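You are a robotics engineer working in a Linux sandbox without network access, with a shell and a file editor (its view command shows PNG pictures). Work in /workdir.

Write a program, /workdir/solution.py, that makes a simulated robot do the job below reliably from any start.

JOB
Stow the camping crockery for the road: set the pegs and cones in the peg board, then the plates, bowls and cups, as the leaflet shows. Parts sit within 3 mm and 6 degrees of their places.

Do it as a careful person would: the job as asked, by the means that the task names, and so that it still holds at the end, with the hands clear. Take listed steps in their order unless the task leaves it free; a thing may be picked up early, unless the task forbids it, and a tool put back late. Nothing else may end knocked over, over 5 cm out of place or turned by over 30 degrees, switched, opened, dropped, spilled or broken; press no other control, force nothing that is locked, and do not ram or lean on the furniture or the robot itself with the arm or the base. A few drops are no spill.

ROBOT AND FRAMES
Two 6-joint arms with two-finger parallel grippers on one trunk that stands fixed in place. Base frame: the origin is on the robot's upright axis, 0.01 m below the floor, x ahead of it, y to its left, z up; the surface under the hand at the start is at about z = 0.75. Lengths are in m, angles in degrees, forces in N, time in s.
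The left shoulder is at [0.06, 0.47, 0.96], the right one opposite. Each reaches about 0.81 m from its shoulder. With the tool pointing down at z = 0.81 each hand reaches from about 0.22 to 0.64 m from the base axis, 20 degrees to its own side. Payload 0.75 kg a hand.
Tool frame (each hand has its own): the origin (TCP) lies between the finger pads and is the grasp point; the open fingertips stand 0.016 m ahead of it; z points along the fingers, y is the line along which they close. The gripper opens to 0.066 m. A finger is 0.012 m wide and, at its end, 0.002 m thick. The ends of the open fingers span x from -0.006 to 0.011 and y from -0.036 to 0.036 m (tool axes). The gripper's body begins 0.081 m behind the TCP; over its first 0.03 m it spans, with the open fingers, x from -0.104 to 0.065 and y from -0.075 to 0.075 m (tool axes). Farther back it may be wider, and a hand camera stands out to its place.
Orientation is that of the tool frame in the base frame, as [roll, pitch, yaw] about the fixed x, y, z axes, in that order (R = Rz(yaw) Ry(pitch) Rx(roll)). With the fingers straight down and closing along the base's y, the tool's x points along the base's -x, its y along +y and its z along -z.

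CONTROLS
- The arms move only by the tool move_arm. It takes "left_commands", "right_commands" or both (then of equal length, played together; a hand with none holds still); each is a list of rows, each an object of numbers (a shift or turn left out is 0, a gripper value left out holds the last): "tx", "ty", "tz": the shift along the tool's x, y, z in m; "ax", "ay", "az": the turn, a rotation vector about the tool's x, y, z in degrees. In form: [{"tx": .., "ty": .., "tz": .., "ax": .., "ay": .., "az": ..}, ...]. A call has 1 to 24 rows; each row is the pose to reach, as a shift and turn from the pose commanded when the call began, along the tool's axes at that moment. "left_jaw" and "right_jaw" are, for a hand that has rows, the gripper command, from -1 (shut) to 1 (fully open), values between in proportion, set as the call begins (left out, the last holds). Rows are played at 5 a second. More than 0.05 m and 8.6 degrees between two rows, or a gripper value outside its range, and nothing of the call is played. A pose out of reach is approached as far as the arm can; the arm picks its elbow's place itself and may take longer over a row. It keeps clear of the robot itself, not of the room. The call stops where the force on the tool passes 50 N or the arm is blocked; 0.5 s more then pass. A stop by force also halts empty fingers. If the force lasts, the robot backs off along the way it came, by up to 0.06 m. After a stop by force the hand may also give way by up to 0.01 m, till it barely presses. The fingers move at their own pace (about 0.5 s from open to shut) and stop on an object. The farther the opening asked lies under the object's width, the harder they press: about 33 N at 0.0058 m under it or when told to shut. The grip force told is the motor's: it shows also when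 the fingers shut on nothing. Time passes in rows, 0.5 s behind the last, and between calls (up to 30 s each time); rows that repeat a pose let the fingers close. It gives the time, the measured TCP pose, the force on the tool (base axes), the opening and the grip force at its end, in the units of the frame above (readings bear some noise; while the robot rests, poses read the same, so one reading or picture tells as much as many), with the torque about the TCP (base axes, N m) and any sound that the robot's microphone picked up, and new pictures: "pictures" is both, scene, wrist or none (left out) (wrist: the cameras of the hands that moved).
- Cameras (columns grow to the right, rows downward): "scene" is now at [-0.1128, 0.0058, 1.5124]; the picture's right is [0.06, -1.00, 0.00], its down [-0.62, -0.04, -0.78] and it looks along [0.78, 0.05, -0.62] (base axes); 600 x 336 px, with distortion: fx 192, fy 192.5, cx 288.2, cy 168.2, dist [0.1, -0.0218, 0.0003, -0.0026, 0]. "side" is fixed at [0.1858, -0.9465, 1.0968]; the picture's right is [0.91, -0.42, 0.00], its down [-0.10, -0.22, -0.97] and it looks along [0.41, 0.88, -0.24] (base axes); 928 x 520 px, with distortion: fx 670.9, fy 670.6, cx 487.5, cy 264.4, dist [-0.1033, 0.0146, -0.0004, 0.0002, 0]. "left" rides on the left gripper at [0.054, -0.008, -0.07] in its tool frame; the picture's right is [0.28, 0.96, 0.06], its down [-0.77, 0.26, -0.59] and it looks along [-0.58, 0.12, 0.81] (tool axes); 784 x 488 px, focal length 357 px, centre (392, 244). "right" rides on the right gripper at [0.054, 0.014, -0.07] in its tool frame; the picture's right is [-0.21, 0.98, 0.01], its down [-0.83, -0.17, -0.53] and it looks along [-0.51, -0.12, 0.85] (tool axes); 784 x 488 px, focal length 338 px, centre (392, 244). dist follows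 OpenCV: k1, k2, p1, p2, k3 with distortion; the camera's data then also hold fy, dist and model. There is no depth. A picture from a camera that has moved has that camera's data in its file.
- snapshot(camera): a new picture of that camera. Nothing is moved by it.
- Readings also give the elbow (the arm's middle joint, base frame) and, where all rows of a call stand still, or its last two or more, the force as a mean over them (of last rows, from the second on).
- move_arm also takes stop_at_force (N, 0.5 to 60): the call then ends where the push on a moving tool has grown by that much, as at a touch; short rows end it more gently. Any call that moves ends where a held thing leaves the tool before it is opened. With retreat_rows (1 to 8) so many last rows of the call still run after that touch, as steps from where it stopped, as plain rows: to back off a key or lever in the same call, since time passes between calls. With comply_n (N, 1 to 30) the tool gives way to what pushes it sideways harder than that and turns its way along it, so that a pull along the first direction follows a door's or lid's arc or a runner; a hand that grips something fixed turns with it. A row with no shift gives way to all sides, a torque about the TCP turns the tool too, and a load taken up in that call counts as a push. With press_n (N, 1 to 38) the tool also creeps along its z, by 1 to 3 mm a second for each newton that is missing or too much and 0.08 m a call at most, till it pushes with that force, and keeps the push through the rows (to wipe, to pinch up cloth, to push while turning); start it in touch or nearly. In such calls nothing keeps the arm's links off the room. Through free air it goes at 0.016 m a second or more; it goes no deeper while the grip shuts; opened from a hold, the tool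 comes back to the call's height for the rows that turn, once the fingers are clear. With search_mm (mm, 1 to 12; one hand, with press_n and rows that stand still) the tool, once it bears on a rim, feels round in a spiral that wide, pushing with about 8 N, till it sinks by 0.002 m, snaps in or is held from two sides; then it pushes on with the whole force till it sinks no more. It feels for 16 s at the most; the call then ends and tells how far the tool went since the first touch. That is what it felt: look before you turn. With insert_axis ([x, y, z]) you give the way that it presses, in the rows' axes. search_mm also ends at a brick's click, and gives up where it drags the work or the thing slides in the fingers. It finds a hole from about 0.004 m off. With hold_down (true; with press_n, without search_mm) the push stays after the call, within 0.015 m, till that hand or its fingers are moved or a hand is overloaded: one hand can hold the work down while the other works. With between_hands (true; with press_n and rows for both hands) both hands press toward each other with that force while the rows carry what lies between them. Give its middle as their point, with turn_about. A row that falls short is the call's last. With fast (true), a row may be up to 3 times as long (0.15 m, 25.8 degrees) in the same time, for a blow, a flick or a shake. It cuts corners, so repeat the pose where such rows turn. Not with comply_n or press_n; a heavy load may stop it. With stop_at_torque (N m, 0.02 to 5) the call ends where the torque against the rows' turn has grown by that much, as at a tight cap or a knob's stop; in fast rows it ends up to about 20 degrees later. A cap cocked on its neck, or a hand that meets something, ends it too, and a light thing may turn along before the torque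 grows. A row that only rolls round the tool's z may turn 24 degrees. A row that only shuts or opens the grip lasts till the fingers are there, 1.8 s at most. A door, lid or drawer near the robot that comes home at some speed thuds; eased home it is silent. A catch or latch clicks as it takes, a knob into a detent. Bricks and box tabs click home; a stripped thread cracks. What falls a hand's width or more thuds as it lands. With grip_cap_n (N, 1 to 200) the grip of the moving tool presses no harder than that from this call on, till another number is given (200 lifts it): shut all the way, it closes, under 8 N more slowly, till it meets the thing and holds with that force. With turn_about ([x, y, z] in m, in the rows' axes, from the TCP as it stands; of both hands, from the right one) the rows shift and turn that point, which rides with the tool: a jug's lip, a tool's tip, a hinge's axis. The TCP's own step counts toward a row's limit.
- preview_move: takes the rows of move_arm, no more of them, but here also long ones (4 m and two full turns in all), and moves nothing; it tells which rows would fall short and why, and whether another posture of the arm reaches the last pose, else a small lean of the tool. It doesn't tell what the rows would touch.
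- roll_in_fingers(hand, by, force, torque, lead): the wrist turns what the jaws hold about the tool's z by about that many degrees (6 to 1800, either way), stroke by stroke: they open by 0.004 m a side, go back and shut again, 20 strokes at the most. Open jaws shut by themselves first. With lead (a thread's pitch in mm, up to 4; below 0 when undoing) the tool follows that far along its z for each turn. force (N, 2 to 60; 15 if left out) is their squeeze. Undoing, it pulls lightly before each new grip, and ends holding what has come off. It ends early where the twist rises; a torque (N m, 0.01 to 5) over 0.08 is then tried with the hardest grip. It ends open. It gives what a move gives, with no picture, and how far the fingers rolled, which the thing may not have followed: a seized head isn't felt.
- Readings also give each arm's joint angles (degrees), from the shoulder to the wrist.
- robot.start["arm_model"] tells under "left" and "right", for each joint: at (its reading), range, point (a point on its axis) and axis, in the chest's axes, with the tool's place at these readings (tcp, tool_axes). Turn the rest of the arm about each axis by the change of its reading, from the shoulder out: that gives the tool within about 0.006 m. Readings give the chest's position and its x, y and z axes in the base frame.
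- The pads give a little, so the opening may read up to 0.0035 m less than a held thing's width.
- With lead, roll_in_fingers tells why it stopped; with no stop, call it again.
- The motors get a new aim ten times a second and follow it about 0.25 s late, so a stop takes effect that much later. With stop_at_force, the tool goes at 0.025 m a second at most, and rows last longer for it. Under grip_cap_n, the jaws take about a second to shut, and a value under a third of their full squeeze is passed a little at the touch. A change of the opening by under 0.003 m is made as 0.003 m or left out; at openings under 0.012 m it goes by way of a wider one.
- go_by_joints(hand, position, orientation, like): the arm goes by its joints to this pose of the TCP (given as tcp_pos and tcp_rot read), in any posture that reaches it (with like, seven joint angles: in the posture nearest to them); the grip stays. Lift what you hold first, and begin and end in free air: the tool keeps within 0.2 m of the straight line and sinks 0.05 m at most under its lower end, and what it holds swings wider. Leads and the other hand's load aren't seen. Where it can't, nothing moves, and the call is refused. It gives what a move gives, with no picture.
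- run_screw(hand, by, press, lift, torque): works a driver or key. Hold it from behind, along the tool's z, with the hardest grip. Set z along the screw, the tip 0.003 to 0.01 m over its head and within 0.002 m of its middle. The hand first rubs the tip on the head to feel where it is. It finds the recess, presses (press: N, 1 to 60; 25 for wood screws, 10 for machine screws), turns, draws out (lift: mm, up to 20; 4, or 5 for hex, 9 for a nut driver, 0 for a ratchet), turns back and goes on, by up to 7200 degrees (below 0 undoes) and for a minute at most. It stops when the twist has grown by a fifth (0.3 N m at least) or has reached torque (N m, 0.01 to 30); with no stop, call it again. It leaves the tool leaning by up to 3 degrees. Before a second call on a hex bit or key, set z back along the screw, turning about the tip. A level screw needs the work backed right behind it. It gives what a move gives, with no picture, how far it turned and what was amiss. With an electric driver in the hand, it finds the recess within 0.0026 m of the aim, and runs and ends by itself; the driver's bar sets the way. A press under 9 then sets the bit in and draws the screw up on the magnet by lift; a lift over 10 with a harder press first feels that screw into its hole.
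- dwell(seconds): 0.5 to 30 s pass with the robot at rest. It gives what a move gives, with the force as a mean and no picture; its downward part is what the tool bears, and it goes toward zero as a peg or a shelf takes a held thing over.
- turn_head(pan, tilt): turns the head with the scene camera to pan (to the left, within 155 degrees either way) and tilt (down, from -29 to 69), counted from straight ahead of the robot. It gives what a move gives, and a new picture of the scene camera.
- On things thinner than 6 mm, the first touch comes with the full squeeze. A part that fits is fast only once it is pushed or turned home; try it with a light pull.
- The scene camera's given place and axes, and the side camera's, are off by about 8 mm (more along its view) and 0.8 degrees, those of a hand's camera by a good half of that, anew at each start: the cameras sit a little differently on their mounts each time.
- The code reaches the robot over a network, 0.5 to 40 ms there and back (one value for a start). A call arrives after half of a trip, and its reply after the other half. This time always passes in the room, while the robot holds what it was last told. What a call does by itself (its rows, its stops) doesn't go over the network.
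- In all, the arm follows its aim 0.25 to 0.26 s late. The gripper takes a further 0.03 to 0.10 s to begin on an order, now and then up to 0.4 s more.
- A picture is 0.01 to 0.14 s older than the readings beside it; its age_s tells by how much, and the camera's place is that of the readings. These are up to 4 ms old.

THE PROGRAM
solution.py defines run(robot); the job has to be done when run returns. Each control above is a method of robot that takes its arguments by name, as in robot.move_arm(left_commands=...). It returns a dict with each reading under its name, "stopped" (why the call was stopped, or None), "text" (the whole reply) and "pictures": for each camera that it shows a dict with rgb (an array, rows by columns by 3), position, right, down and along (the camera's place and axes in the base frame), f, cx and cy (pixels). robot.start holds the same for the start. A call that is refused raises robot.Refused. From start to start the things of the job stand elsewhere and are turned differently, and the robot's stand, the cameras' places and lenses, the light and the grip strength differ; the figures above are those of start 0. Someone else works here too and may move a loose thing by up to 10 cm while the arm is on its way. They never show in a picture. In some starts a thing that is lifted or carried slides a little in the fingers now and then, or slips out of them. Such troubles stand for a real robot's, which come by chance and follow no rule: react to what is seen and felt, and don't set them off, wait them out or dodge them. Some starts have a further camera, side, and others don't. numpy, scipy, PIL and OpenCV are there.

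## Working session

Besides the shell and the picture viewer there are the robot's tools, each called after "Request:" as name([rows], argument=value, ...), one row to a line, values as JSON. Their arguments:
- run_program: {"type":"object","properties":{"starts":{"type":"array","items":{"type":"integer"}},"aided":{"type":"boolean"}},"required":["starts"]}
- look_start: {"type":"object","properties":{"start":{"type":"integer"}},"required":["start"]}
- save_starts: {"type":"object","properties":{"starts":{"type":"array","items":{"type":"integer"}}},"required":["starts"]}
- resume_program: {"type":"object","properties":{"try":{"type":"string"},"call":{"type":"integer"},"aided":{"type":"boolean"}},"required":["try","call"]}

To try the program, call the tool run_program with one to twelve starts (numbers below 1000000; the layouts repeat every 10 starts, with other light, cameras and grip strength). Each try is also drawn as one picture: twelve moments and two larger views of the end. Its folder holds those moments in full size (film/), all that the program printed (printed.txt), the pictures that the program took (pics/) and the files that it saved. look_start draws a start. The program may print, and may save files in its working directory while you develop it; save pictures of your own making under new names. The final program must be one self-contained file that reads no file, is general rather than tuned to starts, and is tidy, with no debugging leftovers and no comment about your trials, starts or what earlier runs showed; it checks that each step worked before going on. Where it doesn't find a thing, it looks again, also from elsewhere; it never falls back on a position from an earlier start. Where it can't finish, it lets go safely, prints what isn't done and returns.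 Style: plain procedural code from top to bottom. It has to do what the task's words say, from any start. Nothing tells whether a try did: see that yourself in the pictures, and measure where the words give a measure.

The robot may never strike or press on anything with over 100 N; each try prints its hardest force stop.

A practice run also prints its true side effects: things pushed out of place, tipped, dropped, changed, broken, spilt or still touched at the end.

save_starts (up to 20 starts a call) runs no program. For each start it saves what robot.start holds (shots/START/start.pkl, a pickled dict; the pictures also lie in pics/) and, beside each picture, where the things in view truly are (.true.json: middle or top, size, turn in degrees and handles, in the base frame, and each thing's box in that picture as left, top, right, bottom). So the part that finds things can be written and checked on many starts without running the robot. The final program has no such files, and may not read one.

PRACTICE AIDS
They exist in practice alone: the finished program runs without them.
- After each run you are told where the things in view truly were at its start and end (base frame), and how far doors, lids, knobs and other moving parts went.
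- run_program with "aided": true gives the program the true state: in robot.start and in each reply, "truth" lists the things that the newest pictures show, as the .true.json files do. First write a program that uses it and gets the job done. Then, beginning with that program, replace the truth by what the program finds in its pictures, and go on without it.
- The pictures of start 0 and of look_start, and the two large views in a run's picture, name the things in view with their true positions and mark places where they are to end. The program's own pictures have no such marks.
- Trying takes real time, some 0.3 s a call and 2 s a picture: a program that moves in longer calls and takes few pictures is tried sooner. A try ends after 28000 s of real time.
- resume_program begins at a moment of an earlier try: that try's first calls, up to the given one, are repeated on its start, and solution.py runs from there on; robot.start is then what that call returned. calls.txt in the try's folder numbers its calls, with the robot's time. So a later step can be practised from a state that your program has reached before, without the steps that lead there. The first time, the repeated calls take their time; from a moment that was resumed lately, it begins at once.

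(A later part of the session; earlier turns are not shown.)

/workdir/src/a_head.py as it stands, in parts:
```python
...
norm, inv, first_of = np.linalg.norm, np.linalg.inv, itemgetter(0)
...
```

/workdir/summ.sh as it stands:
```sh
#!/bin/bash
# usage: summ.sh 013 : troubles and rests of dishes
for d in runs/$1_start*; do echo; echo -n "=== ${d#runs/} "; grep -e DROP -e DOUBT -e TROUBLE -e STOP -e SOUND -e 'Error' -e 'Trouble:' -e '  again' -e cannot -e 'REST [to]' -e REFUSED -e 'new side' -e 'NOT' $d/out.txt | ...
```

Request:
run_program(starts=[42,43,47,49,51,52,57,59])

```text
start 42: the program ran to its end; ended at 1041 s after 690 calls; force stops 0; side effects: none; picture: runs/031_start42/film.png
truly, at the start (base frame, m): 
truly, at the end (base frame, m): peg board middle [0.508, -0.045, 0.75], turned -94.0 degrees; crockery peg middle [0.605, 0.091, 0.786], turned -96.0 degrees; crockery peg middle [0.598, -0.023, 0.786], turned -104.0 degrees; crockery peg middle [0.484, -0.015, 0.786], turned -107.0 degrees; crockery peg middle [0.492, 0.099, 0.786], turned -96.0 degrees; crockery peg middle [0.537, -0.076, 0.786], turned -108.0 degrees; crockery peg middle [0.59, -0.136, 0.786], turned -123.0 degrees; crockery peg middle [0.529, -0.189, 0.786], turned -141.0 degrees; crockery peg middle [0.477, -0.129, 0.786], turned -119.0 degrees; cup cone middle [0.416, -0.181, 0.771], turned -89.0 degrees; camping cup middle [0.431, 0.045, 0.795], turned -52.0 degrees; cup cone middle [0.431, 0.046, 0.771], turned -69.0 degrees; camping cup middle [0.425, -0.068, 0.795], turned -40.0 degrees; cup cone middle [0.424, -0.068, 0.771], turned -77.0 degrees; camping cup middle [0.417, -0.181, 0.795], turned -75.0 degrees; camping plate middle [0.546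, 0.038, 0.779], turned -173.0 degrees
Everything is stowed.
real time 1018 cpu 93

start 43: the program ran to its end; ended at 1014 s after 668 calls; force stops 0; side effects: none; picture: runs/031_start43/film.png
truly, at the start (base frame, m): peg board middle [0.551, 0.032, 0.759], turned -89.0 degrees; crockery peg middle [0.384, 0.283, 0.792], turned -84.0 degrees; crockery peg middle [0.388, 0.241, 0.792], turned -84.0 degrees; crockery peg middle [0.425, 0.287, 0.792], turned -84.0 degrees; crockery peg middle [0.43, 0.246, 0.792], turned -84.0 degrees; crockery peg middle [0.467, 0.292, 0.792], turned -84.0 degrees; crockery peg middle [0.471, 0.25, 0.792], turned -84.0 degrees; crockery peg middle [0.508, 0.296, 0.792], turned -84.0 degrees; crockery peg middle [0.513, 0.255, 0.792], turned -84.0 degrees; cup cone middle [0.461, -0.215, 0.778], turned -84.0 degrees; camping cup middle [0.636, -0.331, 0.782], turned -85.0 degrees; cup cone middle [0.53, -0.207, 0.778], turned -84.0 degrees; camping cup middle [0.333, -0.197, 0.782], turned -113.0 degrees; cup cone middle [0.6, -0.2, 0.778], turned -84.0 degrees; camping cup middle [0.545, -0.318, 0.782], turned -99.0 degrees; camping plate middle [0.397, 0.41, 0.761], turned -102.0 degrees
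truly, at the end (base frame, m): peg board middle [0.551, 0.033, 0.759], turned -89.0 degrees; crockery peg middle [0.63, 0.06, 0.792], turned -89.0 degrees; crockery peg middle [0.53, -0.044, 0.792], turned -99.0 degrees; crockery peg middle [0.628, 0.163, 0.792], turned -85.0 degrees; crockery peg middle [0.633, -0.042, 0.792], turned -112.0 degrees; crockery peg middle [0.528, 0.058, 0.792], turned -100.0 degrees; crockery peg middle [0.526, 0.16, 0.792], turned -89.0 degrees; crockery peg middle [0.58, 0.008, 0.792], turned -93.0 degrees; crockery peg middle [0.583, -0.094, 0.792], turned -118.0 degrees; cup cone middle [0.476, 0.108, 0.778], turned -62.0 degrees; camping cup middle [0.477, 0.109, 0.8], turned -115.0 degrees; cup cone middle [0.478, 0.006, 0.778], turned -71.0 degrees; camping cup middle [0.478, 0.006, 0.8], turned -109.0 degrees; cup cone middle [0.48, -0.096, 0.778], turned -69.0 degrees; camping cup middle [0.482, -0.096, 0.8], turned -75.0 degrees; camping plate middle [0.578, 0.111, 0.779], turned -47.0 degrees
Everything is stowed.
real time 1006 cpu 96

start 47: the program ran to its end; ended at 977 s after 681 calls; force stops 0; side effects: none; picture: runs/031_start47/film.png
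truly, at the start (base frame, m): 
truly, at the end (base frame, m): peg board middle [0.52, -0.029, 0.748], turned -95.0 degrees; crockery peg middle [0.61, -0.009, 0.784], turned -98.0 degrees; crockery peg middle [0.6, -0.12, 0.784], turned -119.0 degrees; crockery peg middle [0.619, 0.103, 0.784], turned -92.0 degrees; crockery peg middle [0.508, 0.113, 0.784], turned -94.0 degrees; crockery peg middle [0.497, 0.001, 0.784], turned -109.0 degrees; crockery peg middle [0.549, -0.059, 0.784], turned -93.0 degrees; crockery peg middle [0.539, -0.17, 0.784], turned -137.0 degrees; crockery peg middle [0.488, -0.11, 0.784], turned -115.0 degrees; cup cone middle [0.428, -0.161, 0.769], turned -86.0 degrees; camping cup middle [0.447, 0.062, 0.793], turned -56.0 degrees; cup cone middle [0.447, 0.062, 0.769], turned -67.0 degrees; camping cup middle [0.438, -0.048, 0.793], turned -76.0 degrees; cup cone middle [0.438, -0.049, 0.769], turned -68.0 degrees; camping cup middle [0.429, -0.16, 0.793], turned -62.0 degrees; camping plate middle [0.558, 0.052, 0.776], turned -154.0 degrees
Everything is stowed.
real time 1032 cpu 89

start 49: the program ran to its end; ended at 1047 s after 726 calls; force stops 0; side effects: none; picture: runs/031_start49/film.png
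truly, at the start (base frame, m): 
truly, at the end (base frame, m): peg board middle [0.532, -0.074, 0.751], turned -98.0 degrees; crockery peg middle [0.632, 0.044, 0.785], turned -96.0 degrees; crockery peg middle [0.617, -0.06, 0.785], turned -115.0 degrees; crockery peg middle [0.513, -0.045, 0.785], turned -107.0 degrees; crockery peg middle [0.602, -0.164, 0.785], turned -121.0 degrees; crockery peg middle [0.528, 0.059, 0.785], turned -103.0 degrees; crockery peg middle [0.557, -0.104, 0.785], turned -124.0 degrees; crockery peg middle [0.543, -0.208, 0.785], turned -140.0 degrees; crockery peg middle [0.498, -0.148, 0.785], turned -125.0 degrees; cup cone middle [0.468, 0.015, 0.771], turned -82.0 degrees; camping cup middle [0.469, 0.016, 0.793], turned -34.0 degrees; cup cone middle [0.439, -0.193, 0.771], turned -116.0 degrees; camping cup middle [0.454, -0.088, 0.793], turned -89.0 degrees; cup cone middle [0.454, -0.089, 0.771], turned -84.0 degrees; camping cup middle [0.439, -0.193, 0.793], turned -85.0 degrees; camping plate middle [0.572, 0.0, 0.778], turned 125.0 degrees
Everything is stowed.
real time 1055 cpu 93

start 51: the program ran to its end; ended at 1007 s after 655 calls; force stops 0; side effects: none; picture: runs/031_start51/film.png
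truly, at the start (base frame, m): 
truly, at the end (base frame, m): peg board middle [0.503, -0.055, 0.757], turned -97.0 degrees; crockery peg middle [0.597, -0.036, 0.794], turned -108.0 degrees; crockery peg middle [0.61, 0.078, 0.794], turned -94.0 degrees; crockery peg middle [0.481, -0.023, 0.794], turned -116.0 degrees; crockery peg middle [0.583, -0.151, 0.794], turned -135.0 degrees; crockery peg middle [0.532, -0.087, 0.794], turned -111.0 degrees; crockery peg middle [0.519, -0.202, 0.794], turned -138.0 degrees; crockery peg middle [0.495, 0.092, 0.794], turned -111.0 degrees; crockery peg middle [0.468, -0.138, 0.794], turned -117.0 degrees; cup cone middle [0.417, -0.073, 0.778], turned -78.0 degrees; camping cup middle [0.431, 0.043, 0.803], turned -44.0 degrees; cup cone middle [0.404, -0.188, 0.778], turned -81.0 degrees; camping cup middle [0.419, -0.074, 0.803], turned -51.0 degrees; cup cone middle [0.431, 0.042, 0.778], turned -61.0 degrees; camping cup middle [0.406, -0.188, 0.803], turned -58.0 degrees; camping plate middle [0.545, 0.028, 0.779], turned -172.0 degrees
Everything is stowed.
real time 979 cpu 92

start 52: the program ran to its end; ended at 1115 s after 764 calls; force stops 0; side effects: none; picture: runs/031_start52/film.png
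truly, at the start (base frame, m): 
truly, at the end (base frame, m): peg board middle [0.511, -0.047, 0.75], turned -94.0 degrees; crockery peg middle [0.61, 0.088, 0.786], turned -94.0 degrees; crockery peg middle [0.601, -0.025, 0.786], turned -126.0 degrees; crockery peg middle [0.488, -0.017, 0.786], turned -108.0 degrees; crockery peg middle [0.496, 0.097, 0.786], turned -94.0 degrees; crockery peg middle [0.54, -0.077, 0.786], turned -108.0 degrees; crockery peg middle [0.531, -0.191, 0.786], turned -133.0 degrees; crockery peg middle [0.593, -0.138, 0.786], turned -138.0 degrees; crockery peg middle [0.479, -0.13, 0.786], turned -114.0 degrees; cup cone middle [0.427, -0.068, 0.771], turned -82.0 degrees; camping cup middle [0.436, 0.043, 0.795], turned -49.0 degrees; cup cone middle [0.435, 0.045, 0.771], turned -69.0 degrees; camping cup middle [0.427, -0.068, 0.795], turned -41.0 degrees; cup cone middle [0.418, -0.182, 0.771], turned -86.0 degrees; camping cup middle [0.42, -0.181, 0.795], turned -75.0 degrees; camping plate middle [0.549, 0.036, 0.778], turned -173.0 degrees
Everything is stowed.
real time 1117 cpu 97

start 57: the program ran to its end; ended at 1100 s after 757 calls; force stops 0; side effects: none; picture: runs/031_start57/film.png
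truly, at the start (base frame, m): 
truly, at the end (base frame, m): peg board middle [0.519, -0.03, 0.748], turned -95.0 degrees; crockery peg middle [0.608, -0.011, 0.784], turned -99.0 degrees; crockery peg middle [0.618, 0.101, 0.784], turned -86.0 degrees; crockery peg middle [0.497, -0.001, 0.784], turned -107.0 degrees; crockery peg middle [0.507, 0.111, 0.784], turned -94.0 degrees; crockery peg middle [0.547, -0.061, 0.784], turned -95.0 degrees; crockery peg middle [0.598, -0.122, 0.784], turned -107.0 degrees; crockery peg middle [0.537, -0.172, 0.784], turned -135.0 degrees; crockery peg middle [0.487, -0.112, 0.784], turned -113.0 degrees; cup cone middle [0.436, -0.051, 0.769], turned -78.0 degrees; camping cup middle [0.446, 0.06, 0.793], turned -56.0 degrees; cup cone middle [0.446, 0.061, 0.769], turned -66.0 degrees; camping cup middle [0.436, -0.051, 0.793], turned -77.0 degrees; cup cone middle [0.426, -0.162, 0.769], turned -83.0 degrees; camping cup middle [0.428, -0.162, 0.793], turned -62.0 degrees; camping plate middle [0.557, 0.05, 0.776], turned 40.0 degrees
Everything is stowed.
real time 1099 cpu 106

start 59: the program ran to its end; ended at 1078 s after 728 calls; force stops 0; side effects: none; picture: runs/031_start59/film.png
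truly, at the start (base frame, m): 
truly, at the end (base frame, m): peg board middle [0.529, -0.076, 0.751], turned -98.0 degrees; crockery peg middle [0.628, 0.043, 0.785], turned -95.0 degrees; crockery peg middle [0.614, -0.061, 0.785], turned -114.0 degrees; crockery peg middle [0.509, -0.047, 0.785], turned -110.0 degrees; crockery peg middle [0.599, -0.165, 0.785], turned -117.0 degrees; crockery peg middle [0.524, 0.058, 0.785], turned -104.0 degrees; crockery peg middle [0.554, -0.105, 0.785], turned -123.0 degrees; crockery peg middle [0.54, -0.21, 0.785], turned -137.0 degrees; crockery peg middle [0.495, -0.151, 0.785], turned -124.0 degrees; cup cone middle [0.465, 0.013, 0.771], turned -86.0 degrees; camping cup middle [0.465, 0.013, 0.793], turned -31.0 degrees; cup cone middle [0.436, -0.195, 0.771], turned -122.0 degrees; camping cup middle [0.451, -0.091, 0.793], turned -89.0 degrees; cup cone middle [0.45, -0.091, 0.771], turned -85.0 degrees; camping cup middle [0.436, -0.195, 0.793], turned -85.0 degrees; camping plate middle [0.569, -0.001, 0.778], turned 116.0 degrees
Everything is stowed.
real time 1051 cpu 93
```

```bash
cd /workdir; ./summ.sh 031 110 | cut -c1-220 | head -50
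```

```text
=== 031_start42 
 again 47 white [-94.9 -10.3 -0.3] [0. -0. 1.] 
 again 59 white [-75.1 37.2 -0.1] [0. -0. 1.] t[0.3 -0.4 0.5]0.1 t[1.4 -0.5 0.2]1.2 o[1.1 0.4 0.9]0.1 o[0.1 0.2 0.4]0.1 
=== 031_start43 
TROUBLE 389 Stowing the teal plate at column 2, row 3: it is not where it was. 
 again 403 teal [61.4 10.7 -17.6] [-0. -0. 1.] t[0. 0.2 0.8]0.9 t[0. 0.8 0.7]1.3 o[0.6 0.7 0.6]0.0 o[0.6 0.7 -0.4]0.2 
=== 031_start47 t[0.1 -0.5 0.7]0.8 t[-0.6 -2.5 0.2]0.9 t[-0.8 -0.4 -0.6]0.2 o[0.4 -0.2 0.8]0.1 o[-1.2 -0.9 0.1]0.2 
=== 031_start49 t[0.2 -1. 0.8]1.2 t[0.1 0. 0.1]1.6 o[0.6 0.7 0.5]0.2 o[0.7 -0.8 -0.2]0.3 
=== 031_start51 t[-0.3 -0.4 0.5]0.2 t[0.3 -0.2 0.4]1.0 
TROUBLE 478 Stowing the orange bowl at column 5, row 3: it is not where it was. 
 again 493 orange [-46.3 17.5 -19.2] [0. 0. 1.] o[0.9 0.8 0.7]0.1 o[-0. 0.6 -1. ]0.1 
=== 031_start52 t[0.4 -0.4 0.4]0.2 t[3.7 -1.9 -1. ]2.0 t[-0. -0.2 0.3]0.4 o[0.1 0.8 0.6]0.1 o[-0.1 0.1 0.1]0.2 
=== 031_start57 t[1.1 0. 0.6]0.9 
TROUBLE 426 Stowing the teal plate at column 2, row 3: it is not where it was. 
 again 441 teal [-65.3 -6.4 -18.9] [-0. -0. 1.] t[0.4 -0.4 -0.4]0.8 o[0.1 -0.1 0.6]0.1 o[-0.8 -0.3 -0.1]0.3 
=== 031_start59 t[0.6 0. 0.5]0.2 
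STOP 475 stopped in row 6 (left hand): the held thing left the tool; the commanded pose is now the measured on 
TROUBLE 475 Stowing the teal plate at column 2, row 3: it slipped out of the fingers. 
 again 489 teal [0.1 -25.2 -17.9] [-0. 0. 1.] t[1.3 0.2 0.7]0.6 o[-0.7 -0. 0.8]0.1 o[-0.6 0.1 -0. ]0.2 
```

```bash
cd /workdir && cat > an36.py <<'E'
import glob,re,sys,numpy as np,collections
np.set_printoptions(precision=2,suppress=True,linewidth=200)
num=lambda s:[float(x) for x in re.findall(r'-?\d+\.?\d*',s)]
K={'red':'cup','blue':'cup','yellow':'cup'}
A=collections.defaultdict(list); F=collections.defaultdict(list)
for f in sorted(sum((glob.glob('runs/%s*/out.txt'%a) for a in sys.argv[1:]),[])):
    L=open(f).read().split('\n')
    for l in L:
        if l.startswith('  at '): at=num(l)[:2]
        if l.startswith('  REST'): c=l.split()[1]; A[K.get(c,c)].append(at+num(l)[:2])
    i=max(i for i,l in enumerate(L) if l.endswith(' end')) if 'Everything' in L[-2] else len(L)
    G=collections.defaultdict(list)
    for l in L[i:]:
        if l.startswith('  check'): c=l.split()[1]; v=num(l); G[c,v[0],v[1]].append(v[2:6])
    for (c,_,_),v in G.items(): F[K.get(c,c)].append(np.mean(v,0))
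for k,v in A.items():
    v=np.array(v); d=v[:,2:]-v[:,:2]; f=np.array(F[k]); r=np.linalg.norm(f[:,:2],axis=1)
    print(k,len(v),'at',v[:,:2].mean(0),v[:,:2].std(0),'release shift',d.mean(0),d.std(0),'| final',len(f),f.mean(0),'worst',np.sort(r)[-5:],'lean',f[:,3].max())
E
python3 an36.py 026 031; grep -E "REST (red|blue|yellow)" runs/031_start52/out.txt runs/031_start43/out.txt runs/031_start57/out.txt | cut -c10-70; tail -22 runs/031_start52/out.txt | grep -E "red|blue|yellow"
```

```text
white 162 at [ 0.22 -0.14] [0.28 0.29] release shift [0.04 0.01] [0.28 0.24] | final 106 [ 2.62  0.11 -0.09  0.09] worst [3.03 3.03 3.03 3.04 3.15] lean 0.7
start52/out.txt:  REST red [1.2 2.7 0.4] lean 0.1 board [ 0.6
start52/out.txt:  REST red [ 1.2 -1.5  0.2] lean 0.2 board [ 
start52/out.txt:  REST yellow [1.  0.3 0.3] lean 0.2 board [ 
start52/out.txt:  REST blue [2.3 1.1 0.4] lean 0.2 board [ 1.
start52/out.txt:  REST blue [1.5 1.6 0.4] lean 0.2 board [ 1.
start52/out.txt:  REST blue [1.9 0.9 0.4] lean 0.2 board [ 1.
start43/out.txt:  REST yellow [1.4 0.7 0. ] lean 0.2 board [-
start43/out.txt:  REST blue [0.4 0.5 0.3] lean 0.1 board [0.2
start43/out.txt:  REST red [1.5 0.1 0.6] lean 0.1 board [0.7 
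start57/out.txt:  REST red [2.9 1.1 0.3] lean 0.1 board [ 4.3
start57/out.txt:  REST red [-0.1 -0.1  0.5] lean 0.0 board [ 
start57/out.txt:  REST blue [2.2 1.  0.5] lean 0.3 board [ 4.
start57/out.txt:  REST blue [-0.   0.   0.5] lean 0.2 board [
start57/out.txt:  REST yellow [1.5 1.1 0.4] lean 0.3 board [ 
start57/out.txt:  REST yellow [1.7 0.4 0.4] lean 0.2 board [ 
  check red (1, 0) 3 [ 1.  -1.3  0.5] lean 0.1 0.99 0.99
  check yellow (3, 0) 2 [0.9 0.7 0.7] lean 0.4 1.00 0.99
  check yellow (3, 0) 3 [0.7 0.3 0.5] lean 0.2 0.97 0.97
  check blue (5, 0) 3 [1.8 1.1 0.3] lean 0.2 0.97 0.97Traceback (most recent call last):
  File "/workdir/an36.py", line 17, in <module>
    v=np.array(v); d=v[:,2:]-v[:,:2]; f=np.array(F[k]); r=np.linalg.norm(f[:,:2],axis=1)
                                                                         ~^^^^^^
IndexError: too many indices for array: array is 1-dimensional, but 2 were indexed
```

```bash
cd /workdir && ls && ls src && wc -l src/*.py && cat final.py && cat build.sh
```

```text
__pycache__
an1.py
an10.py
an11.py
an12.py
an13.py
an14.py
an15.py
an16.py
an17.py
an18.py
an19.py
an2.py
an20.py
an21.py
an22.py
an23.py
an24.py
an25.py
an26.py
an27.py
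an28.py
an29.py
an3.py
an30.py
an31.py
an32.py
an33.py
an34.py
an35.py
an36.py
an4.py
an5.py
an6.py
an7.py
an8.py
an9.py
build.sh
cal.pkl
crop.py
dry.py
dsum.sh
e1.py
e10.py
e11.py
e2.py
e3.py
e4.py
e5.py
e6.py
e7.py
e8.py
e9.py
ed.py
final.py
final_solution.py
gaps.py
held.py
lean.py
logs.py
mont.py
mounts.pkl
offline.py
part.sh
pics
pics.py
reg.py
rel.py
replay.py
resume.sh
runs
shots
solution.py
src
src_013
src_019
src_026
start0
strip.py
summ.sh
v
a_head.py
b_arm.py
c_see.py
d_things.py
devlog.py
drops.py
e_plan.py
exp1.py
exp2.py
exp3.py
exp4.py
f_survey.py
g_handle.py
h_job.py
t1.py
t2.py
t3.py
t4.py
x_kind.py
x_press.py
    99 src/a_head.py
   202 src/b_arm.py
   252 src/c_see.py
   367 src/d_things.py
    55 src/devlog.py
    24 src/drops.py
   158 src/e_plan.py
    39 src/exp1.py
    55 src/exp2.py
    57 src/exp3.py
    54 src/exp4.py
   201 src/f_survey.py
   333 src/g_handle.py
   128 src/h_job.py
    37 src/t1.py
    54 src/t2.py
    33 src/t3.py
    18 src/t4.py
    11 src/x_kind.py
     6 src/x_press.py
  2183 total
import glob,re
out=[]
for f in sorted(glob.glob('src/[a-h]_*.py')):
    lines=open(f).read().split('\n')
    if lines[-1]=='': lines.pop()
    ded=None
    for l in lines:
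        ind=len(l)-len(l.lstrip())
        if ded is not None and l.strip() and ind<=ded: ded=None
        if l.endswith('#DEV_IF'): ded=ind; continue
        if l.endswith('#DEV'): continue
        out.append(l[4:] if ded is not None else l)
open('final_solution.py','w').write('\n'.join(out)+'\n')
#!/bin/bash
# development build: parts + given main + logging wrapper
cd /workdir; cat src/[a-h]_*.py "$@" src/devlog.py > solution.py; python3 -m py_compile solution.py
```

```bash
cd /workdir && python3 final.py && wc final_solution.py && sed -n 1,420p final_solution.py
```

```text
 1699 10808 84091 final_solution.py
"""Stow the camping crockery: pegs, cones, plates, bowls and cups, as the leaflet shows."""
from itertools import combinations, product
from operator import itemgetter
from types import SimpleNamespace as Record

import cv2
import numpy as np
from scipy.optimize import least_squares
from scipy.spatial import cKDTree
from scipy.spatial.transform import Rotation

MM = 0.001
DEG = np.pi / 180
UP = np.array([0.0, 0.0, 1.0])
norm, inv, first_of = np.linalg.norm, np.linalg.inv, itemgetter(0)

# The kit at its nominal size; its true scale is measured on the board.
TABLE_Z = 0.75
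PITCH = 0.055
BOARD_HALF = np.array([0.12, 0.175])
BOARD_THICKNESS = 0.018
HOLE_RADIUS = 0.0043
PIN = 0.0137
PINNED = ('peg', 'cone')
DISHES = ('plate', 'bowl')
HOLES = [(col, row) for row in range(4) for col in range(6)]

# The hand, in the tool frame; a finger's y is counted from its pad.
OPENING = 0.066
HAND_LENGTH = 0.2
REACH = 0.594
FINGER_END = MM * np.array([[8.44, 0.05, 16.26], [-1.53, 0.05, 16.26], [8.44, 1.52, 16.26], [-1.53, 1.52, 16.26],
                            [15.69, 3.33, -20], [-7.89, 3.33, -20], [15.69, 17.61, -20], [-7.89, 17.61, -20]])
FINGER_ROOT = np.r_[FINGER_END[4:], MM * np.array([[33, 7, -55], [33, 30, -55], [-16, 7, -66], [-16, 30, -66]])]


class Trouble(Exception):
    """A step could not be done."""


# ---------------------------------------------------------------- geometry

def unit(v):
    return v / np.maximum(norm(v, axis=-1, keepdims=True), 1e-12)


def rotation(vector):
    return cv2.Rodrigues(np.asarray(vector, float))[0]


def rotation_vector(matrix):
    return Rotation.from_matrix(matrix[:3, :3]).as_rotvec()


def frame(position=(0, 0, 0), axes=np.eye(3)):
    pose = np.eye(4)
    pose[:3, :3], pose[:3, 3] = axes, position
    return pose


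def small_move(six):
    return frame(six[:3], rotation(six[3:]))


def as_six(pose):
    return np.r_[pose[:3, 3], rotation_vector(pose)]


def turn_about(point, vector):
    axes = rotation(vector)
    return frame(point - axes @ point, axes)


def shifted(pose, by):
    return frame(by) @ pose


def transform(pose, points):
    return points @ pose[:3, :3].T + pose[:3, 3]


def heading(angle):
    return np.array([np.cos(angle), np.sin(angle), 0.0])


def tool_pose(position, azimuth, tilt, roll=0.0):
    """Fingers down, then leaning toward the azimuth by tilt and rolled about themselves."""
    return frame(position, rotation(UP * azimuth) @ rotation([0, np.pi - tilt, 0]) @ rotation(UP * roll))


def between(a, b, part):
    turn = rotation(part * rotation_vector(inv(a) @ b))
    return frame(a[:3, 3] + part * (b[:3, 3] - a[:3, 3]), a[:3, :3] @ turn)


def turn_onto(a, b):
    """The shortest rotation vector that takes direction a to direction b."""
    cross = np.cross(a, b)
    return unit(cross) * np.arctan2(norm(cross), a @ b)


# ---------------------------------------------------------------- arms

JOINTS = [0, 1, 3, 4, 5, 6]
SAG = DEG * np.array([0, -0.95, -0.2, 0, -0.15, 0])
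FRICTION = DEG * np.array([0.1, 0.9, 0.3, 0.2, 0.2, 0.2])
LAG_NOISE = DEG * np.array([0.07, 0.2, 0.3, 0.25, 0.2, 0.25])
LAG_DOUBT = DEG * np.array([0.05, 0.25, 0.25, 0.15, 0.2, 0.1, 0.04, 0.2, 0.12, 0.06, 0.08, 0.06])
COMMAND_DOUBT = np.array([0.005, 0.005, 0.008, 0.01, 0.01, 0.01])


def make_arm(start, name):
    model = start['arm_model'][name]
    chest = np.array(start['chest position'])
    arm = Record(name=name, side=1 if name == 'left' else -1,
                 axes=unit(np.array(model['axis'])[JOINTS]), points=np.array(model['point'])[JOINTS] + chest,
                 rest=DEG * np.array(model['at'])[JOINTS], limits=DEG * np.array(model['range'])[JOINTS],
                 tool=frame(model['tcp'] + chest, Rotation.from_matrix(np.array(model['tool_axes']).T).as_matrix()),
                 offsets=np.zeros(6), base_shift=np.zeros(3), lag=np.r_[SAG, FRICTION], way=np.zeros(6),
                 doubt=np.diag(np.r_[COMMAND_DOUBT, LAG_DOUBT] ** 2), held=None, sightings=[], finger_edges=None)
    arm.shoulder = arm.points[1]
    read_arm(arm, start)
    arm.command = shifted(arm.reading, 0.006 * UP)
    arm.mount = arm.given_mount = inv(arm.reading) @ camera_frame(start['pictures'][name])
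    return arm


def forward(arm, joints):
    """The tool's pose, its Jacobian and the joints' places."""
    pose, axes, points = np.eye(4), [], []
    for axis, point, angle in zip(arm.axes, arm.points, joints - arm.rest):
        axes.append(pose[:3, :3] @ axis)
        points.append(transform(pose, point))
        pose = pose @ turn_about(point, axis * angle)
    pose, axes, points = pose @ arm.tool, np.array(axes), np.array(points)
    return pose, np.r_[np.cross(axes, pose[:3, 3] - points).T, axes.T], points


def pose_error(goal, pose):
    return np.r_[goal[:3, 3] - pose[:3, 3], rotation_vector(goal[:3, :3] @ pose[:3, :3].T)]


def true_pose(arm, joints):
    return shifted(forward(arm, joints + arm.offsets)[0], arm.base_shift)


def joints_for(arm, goal, near):
    """The joint readings at which the tool truly stands at the goal; a straight wrist may miss its azimuth."""
    goal, joints = shifted(goal, -arm.base_shift), near
    weights, stay = np.array([1, 1, 1, 0.1, 0.1, 0.003]), np.diag([0, 0, 0, 3e-5, 0, 0])
    for _ in range(40):
        pose, jacobian, _ = forward(arm, joints + arm.offsets)
        weighted = jacobian.T * weights
        step = np.linalg.solve(weighted @ jacobian + stay + 1e-5 * np.eye(6), weighted @ pose_error(goal, pose) + stay @ (near - joints))
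        joints = joints + step * min(1, 0.3 / max(np.abs(step).max(), 1e-9))
        if np.abs(step).max() < 1e-4:
            break
    return joints


def wrist_offset(arm, pose):
    return pose[:3, 3] - HAND_LENGTH * pose[:3, 2] - arm.shoulder - arm.base_shift


def within_reach(arm, pose, reach=REACH):
    """The pose, drawn level toward the shoulder as far as needed."""
    wrist = wrist_offset(arm, pose)
    excess = norm(wrist[:2]) - np.sqrt(max(reach ** 2 - wrist[2] ** 2, 0.04))
    return shifted(pose, -max(excess, 0) * unit(wrist * [1, 1, 0]))


def bearing(arm, point):
    return np.arctan2(*(point - arm.shoulder - arm.base_shift)[1::-1])


def read_arm(arm, reply):
    axes = Rotation.from_euler('xyz', reply[arm.name + '_tcp_rot'], degrees=True).as_matrix()
    arm.reading = frame(reply[arm.name + '_tcp_pos'], axes)
    joints = DEG * np.array(reply[arm.name + '_joint angles'])[JOINTS]
    pose, jacobian, _ = forward(arm, joints)
    weighted = jacobian.T * np.array([30, 30, 30, 1, 1, 1])
    arm.joints = joints + np.linalg.solve(weighted @ jacobian + np.eye(6), weighted @ pose_error(arm.reading, pose))
    arm.pose = true_pose(arm, arm.joints)
    arm.gap, arm.squeeze = reply[arm.name + '_finger_gap'], reply[arm.name + '_gripper_force']
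    arm.force = np.array(reply[arm.name + '_wrist_force'])
    if arm.held:
        arm.held.pose = arm.pose @ arm.grip


def lag_terms(arm, joints, way):
    """The matrix that turns sag and friction into how far each joint's command has to lead it."""
    pose, _, points = forward(arm, joints)
    out = heading(bearing(arm, points[4]))
    weight = np.ones(6)
    weight[1] = np.array([0.8, 1.02, 0.43]) @ (np.array([points[2], points[4], pose[:3, 3]]) - arm.shoulder) @ out
    return np.c_[np.diag(weight), np.diag(weight * way)]


def learn_lag(arm, commanded, moved):
    """Kalman update of the commanded pose, which no reading tells, and of sag and friction."""
    jacobian = forward(arm, commanded)[1]
    terms = lag_terms(arm, arm.joints, arm.way)
    model = np.c_[-np.linalg.solve(jacobian.T @ jacobian + 1e-5 * np.eye(6), jacobian.T), terms][moved]
    surprise = (commanded - arm.joints - terms @ arm.lag)[moved]
    arm.doubt = arm.doubt + np.diag(np.r_[0.02 * COMMAND_DOUBT, 0.2 * LAG_DOUBT[:6], 0.05 * LAG_DOUBT[6:]] ** 2)
    spread = model @ arm.doubt @ model.T + np.diag(LAG_NOISE[moved] ** 2)
    if surprise @ np.linalg.solve(spread, surprise) > 60:
        arm.doubt[:6, :6] += np.diag(COMMAND_DOUBT ** 2)
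        return
    gain = arm.doubt @ model.T @ inv(spread)
    change = gain @ surprise
    arm.doubt = arm.doubt - gain @ model @ arm.doubt
    arm.command = frame(arm.command[:3, 3] + change[:3], rotation(change[3:6]) @ arm.command[:3, :3])
    arm.lag = arm.lag + change[6:]


def lose(thing):
    """Note that a part has to be looked for, beginning where it last was."""
    if thing.holder:
        thing.holder.held = None
    thing.last = thing.pose[:3, 3]
    thing.pose = thing.holder = thing.place = None


def send(w, arm, commands, **options):
    """One call of move_arm through the given commanded poses."""
    rows = [as_six(inv(arm.command) @ command) / [1, 1, 1, DEG, DEG, DEG] for command in commands]
    rows = [dict(zip(('tx', 'ty', 'tz', 'ax', 'ay', 'az'), map(float, row))) for row in rows]
    try:
        reply = w.robot.move_arm(**{arm.name + '_commands': rows}, **options)
    except w.robot.Refused as refusal:
        raise Trouble(f'a move was refused ({refusal})') from None
    for each in w.arms:
        read_arm(each, reply)
    arm.command = commands[-1]
    dropped = arm.held and (arm.gap < 0.4 * arm.held_gap or 'left the tool' in reply['text'])
    if reply['stopped'] or 'out of reach' in reply['text']:
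        leading = forward(arm, arm.joints + lag_terms(arm, arm.joints, arm.way) @ arm.lag)[0]
        arm.command = arm.reading if reply['stopped'] else leading
        arm.doubt[:6, :6] += np.diag((2 * COMMAND_DOUBT) ** 2)
    elif not dropped:
        return
    if dropped:
        lose(arm.held)
    raise Trouble('it slipped out of the fingers' if dropped else reply['stopped'] or 'the arm did not get there')


def eased(a, b, pace):
    """Poses from a to b, at most pace apart, that begin and end gently."""
    length = max(norm(b[:3, 3] - a[:3, 3]), min(pace, 0.035) * norm(rotation_vector(inv(a) @ b)) / (6 * DEG), 1e-6)
    count = 1
    while True:
        steps = np.minimum(pace, 0.002 * 2.7 ** np.minimum(np.arange(count) + 0.5, np.arange(count)[::-1]))
        if steps.sum() >= length:
            return [between(a, b, part) for part in np.cumsum(steps) / steps.sum()]
        count += 1


def follow(w, arm, path, free=True):
    """Play a path of joint readings, each joint's command leading by its sag and friction."""
    commands, before = [], arm.joints
    for index, joints in enumerate(path):
        step = joints - (path[index - 1] if index else before)
        way = np.clip(arm.way + step / (0.02 * DEG), -1, 1)
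        slack = [joints - step] if abs(way[1] - arm.way[1]) > 0.5 and np.abs(step).max() < DEG else []
        arm.way = way
        for goal in slack + [joints]:
            commanded = goal + lag_terms(arm, goal, way) @ arm.lag
            last, command = commands[-1] if commands else arm.command, forward(arm, commanded)[0]
            change = as_six(inv(last) @ command)
            parts = int(max(norm(change[:3]) / 0.048, norm(change[3:]) / (8 * DEG))) + 1
            commands += [between(last, command, (k + 1) / parts) for k in range(parts)]
    for first in range(0, len(commands), 24):
        send(w, arm, commands[first:first + 24])
    moved = (np.abs(arm.way) > 0.99) & (np.abs(np.array(path) - before).max(0) > 0.1 * DEG)
    if free and moved.any():
        learn_lag(arm, commanded, moved)


def line_path(arm, joints, goal, pace=0.03):
    path = [joints]
    for step in eased(true_pose(arm, joints), goal, pace):
        path.append(joints_for(arm, within_reach(arm, step, REACH + 0.006), path[-1]))
    return path[1:]


def move(w, arm, *goals, pace=0.03, **options):
    """Take the tool in straight lines through the goals."""
    path = [arm.joints]
    for goal in goals:
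        path += line_path(arm, path[-1], goal, pace)
    follow(w, arm, path[1:], **options)


def set_jaw(w, arm, opening, rows=3, **options):
    jaw = float(np.clip(2 * opening / OPENING - 1, -1, 1))
    send(w, arm, [arm.command] * rows, **{arm.name + '_jaw': jaw}, **options)


# ---------------------------------------------------------------- pictures

def camera_frame(picture):
    axes = Rotation.from_matrix(np.c_[picture['right'], picture['down'], picture['along']]).as_matrix()
    return frame(picture['position'], axes)


def project(view, points, pose=None):
    pose = view.pose if pose is None else pose
    local = (points - pose[:3, 3]) @ pose[:3, :3]
    return local[..., :2] / np.maximum(local[..., 2:], 1e-3) * view.f + view.centre


def on_level(view, pixels, height):
    rays = np.c_[(pixels - view.centre) / view.f, np.ones(len(pixels))] @ view.pose[:3, :3].T
    return view.pose[:3, 3] + rays * (height - view.pose[2, 3]) / np.minimum(rays[:, 2:], -1e-3)


def sample(image, pixels, outside=0):
    """The image's values at pixel positions given in an array of any shape."""
    flat = np.clip(pixels.reshape(-1, 2), -9, 9999).astype(np.float32)
    padded = np.r_[flat, np.zeros((1024 - len(flat) % 1024, 2), np.float32)].reshape(-1, 1024, 2)
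    values = cv2.remap(image, padded, None, cv2.INTER_LINEAR, borderValue=(outside,) * 4)
    return values.reshape((-1,) + image.shape[2:])[:len(flat)].reshape(pixels.shape[:-1] + image.shape[2:])


def finger_points(points, gap, side):
    return (points + [0, gap / 2, 0]) * [1, side, 1]


def fill_hull(mask, pixels, value):
    cv2.fillConvexPoly(mask, cv2.convexHull(np.clip(pixels, -20000, 20000).round().astype(np.int32)), value)


def hand_view(w, arm, picture):
    view = Record(arm=arm, rgb=picture['rgb'].astype(np.float32), f=picture['f'], joints=arm.joints,
                  centre=np.array([picture['cx'], picture['cy']]) - 0.5, pose=arm.pose @ arm.mount, maps={})
    clear = np.ones(view.rgb.shape[:2], np.float32)
    for each in w.arms:
        for points in [finger_points(part, each.gap, side) for side in (-1, 1) for part in (FINGER_END, FINGER_ROOT)]:
            points = transform(each.pose, points)
            if each is arm or transform(inv(view.pose), points)[:, 2].min() > 0.01:
                fill_hull(clear, project(view, points), 0)
    view.clear = cv2.erode(clear, np.ones((7, 7)), borderValue=0)
    return view


def snapshot(w, arm):
    return hand_view(w, arm, w.robot.snapshot(camera=arm.name)['pictures'][arm.name])


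def find_edges(image, pixels, normals, reach):
    """How far along each normal the strongest nearby edge lies, and its strength."""
    steps = np.arange(-reach - 1.5, reach + 1.6, 0.5)
    line = pixels[:, None] + steps[:, None] * normals[:, None]
    along = normals[:, None, ::-1] * [1, -1]
    profile = sum(sample(image, line + k * along) for k in (-1.2, 0, 1.2)) / 3
    slope = norm((profile[:, 3:] - profile[:, :-3]).reshape(len(pixels), len(steps) - 3, -1), axis=2) / 1.5
    places = (steps[3:] + steps[:-3])[1:-1] / 2
    before, here, after = slope[:, :-2], slope[:, 1:-1], slope[:, 2:]
    peaks = here * ((here >= before) & (here > after))
    best = np.arange(len(pixels)), np.argmax(np.sqrt(peaks) * (1 - 0.6 * (places / reach) ** 2), axis=1)
    bend = np.minimum(before[best] - 2 * here[best] + after[best], -1e-6)
    return places[best[1]] + np.clip(0.25 * (before[best] - after[best]) / bend, -0.25, 0.25), peaks[best]


def pixel_motion(view, points, shifts):
    """How the points' pixels move (points, 2, ways) when they are shifted in several ways (points, ways, 3)."""
    local = ((points - view.pose[:3, 3]) @ view.pose[:3, :3])[:, None]
    change = shifts @ view.pose[:3, :3]
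    depth = np.maximum(local[..., 2:], 1e-3)
    return (view.f * (change[..., :2] - local[..., :2] * change[..., 2:] / depth) / depth).transpose(0, 2, 1)


def rigid_shifts(points, pivot, axes=np.eye(3)):
    """The points' shifts for a unit move along, and a unit turn about, each of the axes (rows)."""
    return np.concatenate([np.broadcast_to(axes, (len(points), 3, 3)), np.cross(axes, (points - pivot)[:, None])], 1)


# ---------------------------------------------------------------- the board and calibration

def hole_places(board, scale, holes=HOLES):
    holes = np.array(holes, float)
    return transform(board, PITCH * scale * np.c_[holes[:, 1] - 1.5, 2.5 - holes[:, 0], np.zeros(len(holes))])


def hole_place(w, hole):
    return hole_places(w.board, w.scale, [hole])[0]


def dark_spots(view, height):
    """The centres of hole-sized dark spots in wood at the given height."""
    red = cv2.GaussianBlur(view.rgb[:, :, 0], (0, 0), 0.7)
    around = cv2.morphologyEx(red, cv2.MORPH_CLOSE, np.ones((45, 45)))
    contours, _ = cv2.findContours((red < 0.62 * around).astype(np.uint8), cv2.RETR_LIST, cv2.CHAIN_APPROX_NONE)
    spots = []
    for contour in contours:
        x, y, width, tall = cv2.boundingRect(contour)
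        box = np.s_[max(y - 3, 0):y + tall + 3, max(x - 3, 0):x + width + 3]
        if not 7 <= len(contour) <= 220 or view.clear[box].mean() < 0.9 or min(x, y) < 3:
            continue
        patch = view.rgb[box]
        ring = np.r_[patch[0], patch[-1], patch[:, 0], patch[:, -1]]
        wood = np.median(ring, axis=0)
        if wood[0] < 1.1 * wood[2] or wood[1] < 0.45 * wood[0] or ring[:, 0].min() < 0.7 * wood[0]:
            continue
        if cv2.contourArea(contour) < 0.85 * cv2.contourArea(cv2.convexHull(contour)) - 2:
            continue
        darkness = np.clip((0.8 - red[box] / wood[0]) / 0.3, 0, 1)
        moments = cv2.moments(darkness)
        if moments['m00'] < 5:
            continue
        pixel = np.array([moments['m10'], moments['m01']]) / moments['m00'] + [x - 3, y - 3]
        corners = on_level(view, pixel + np.array([[0, 0], [1, 0], [0, 1]]), height)
        area = moments['m00'] * norm(np.cross(corners[1] - corners[0], corners[2] - corners[0]))
        if 0.5 < area / (np.pi * HOLE_RADIUS ** 2) < 2.2:
            spots.append(pixel)
    return np.array(spots).reshape(-1, 2)


def number_holes(view, spots, height):
```

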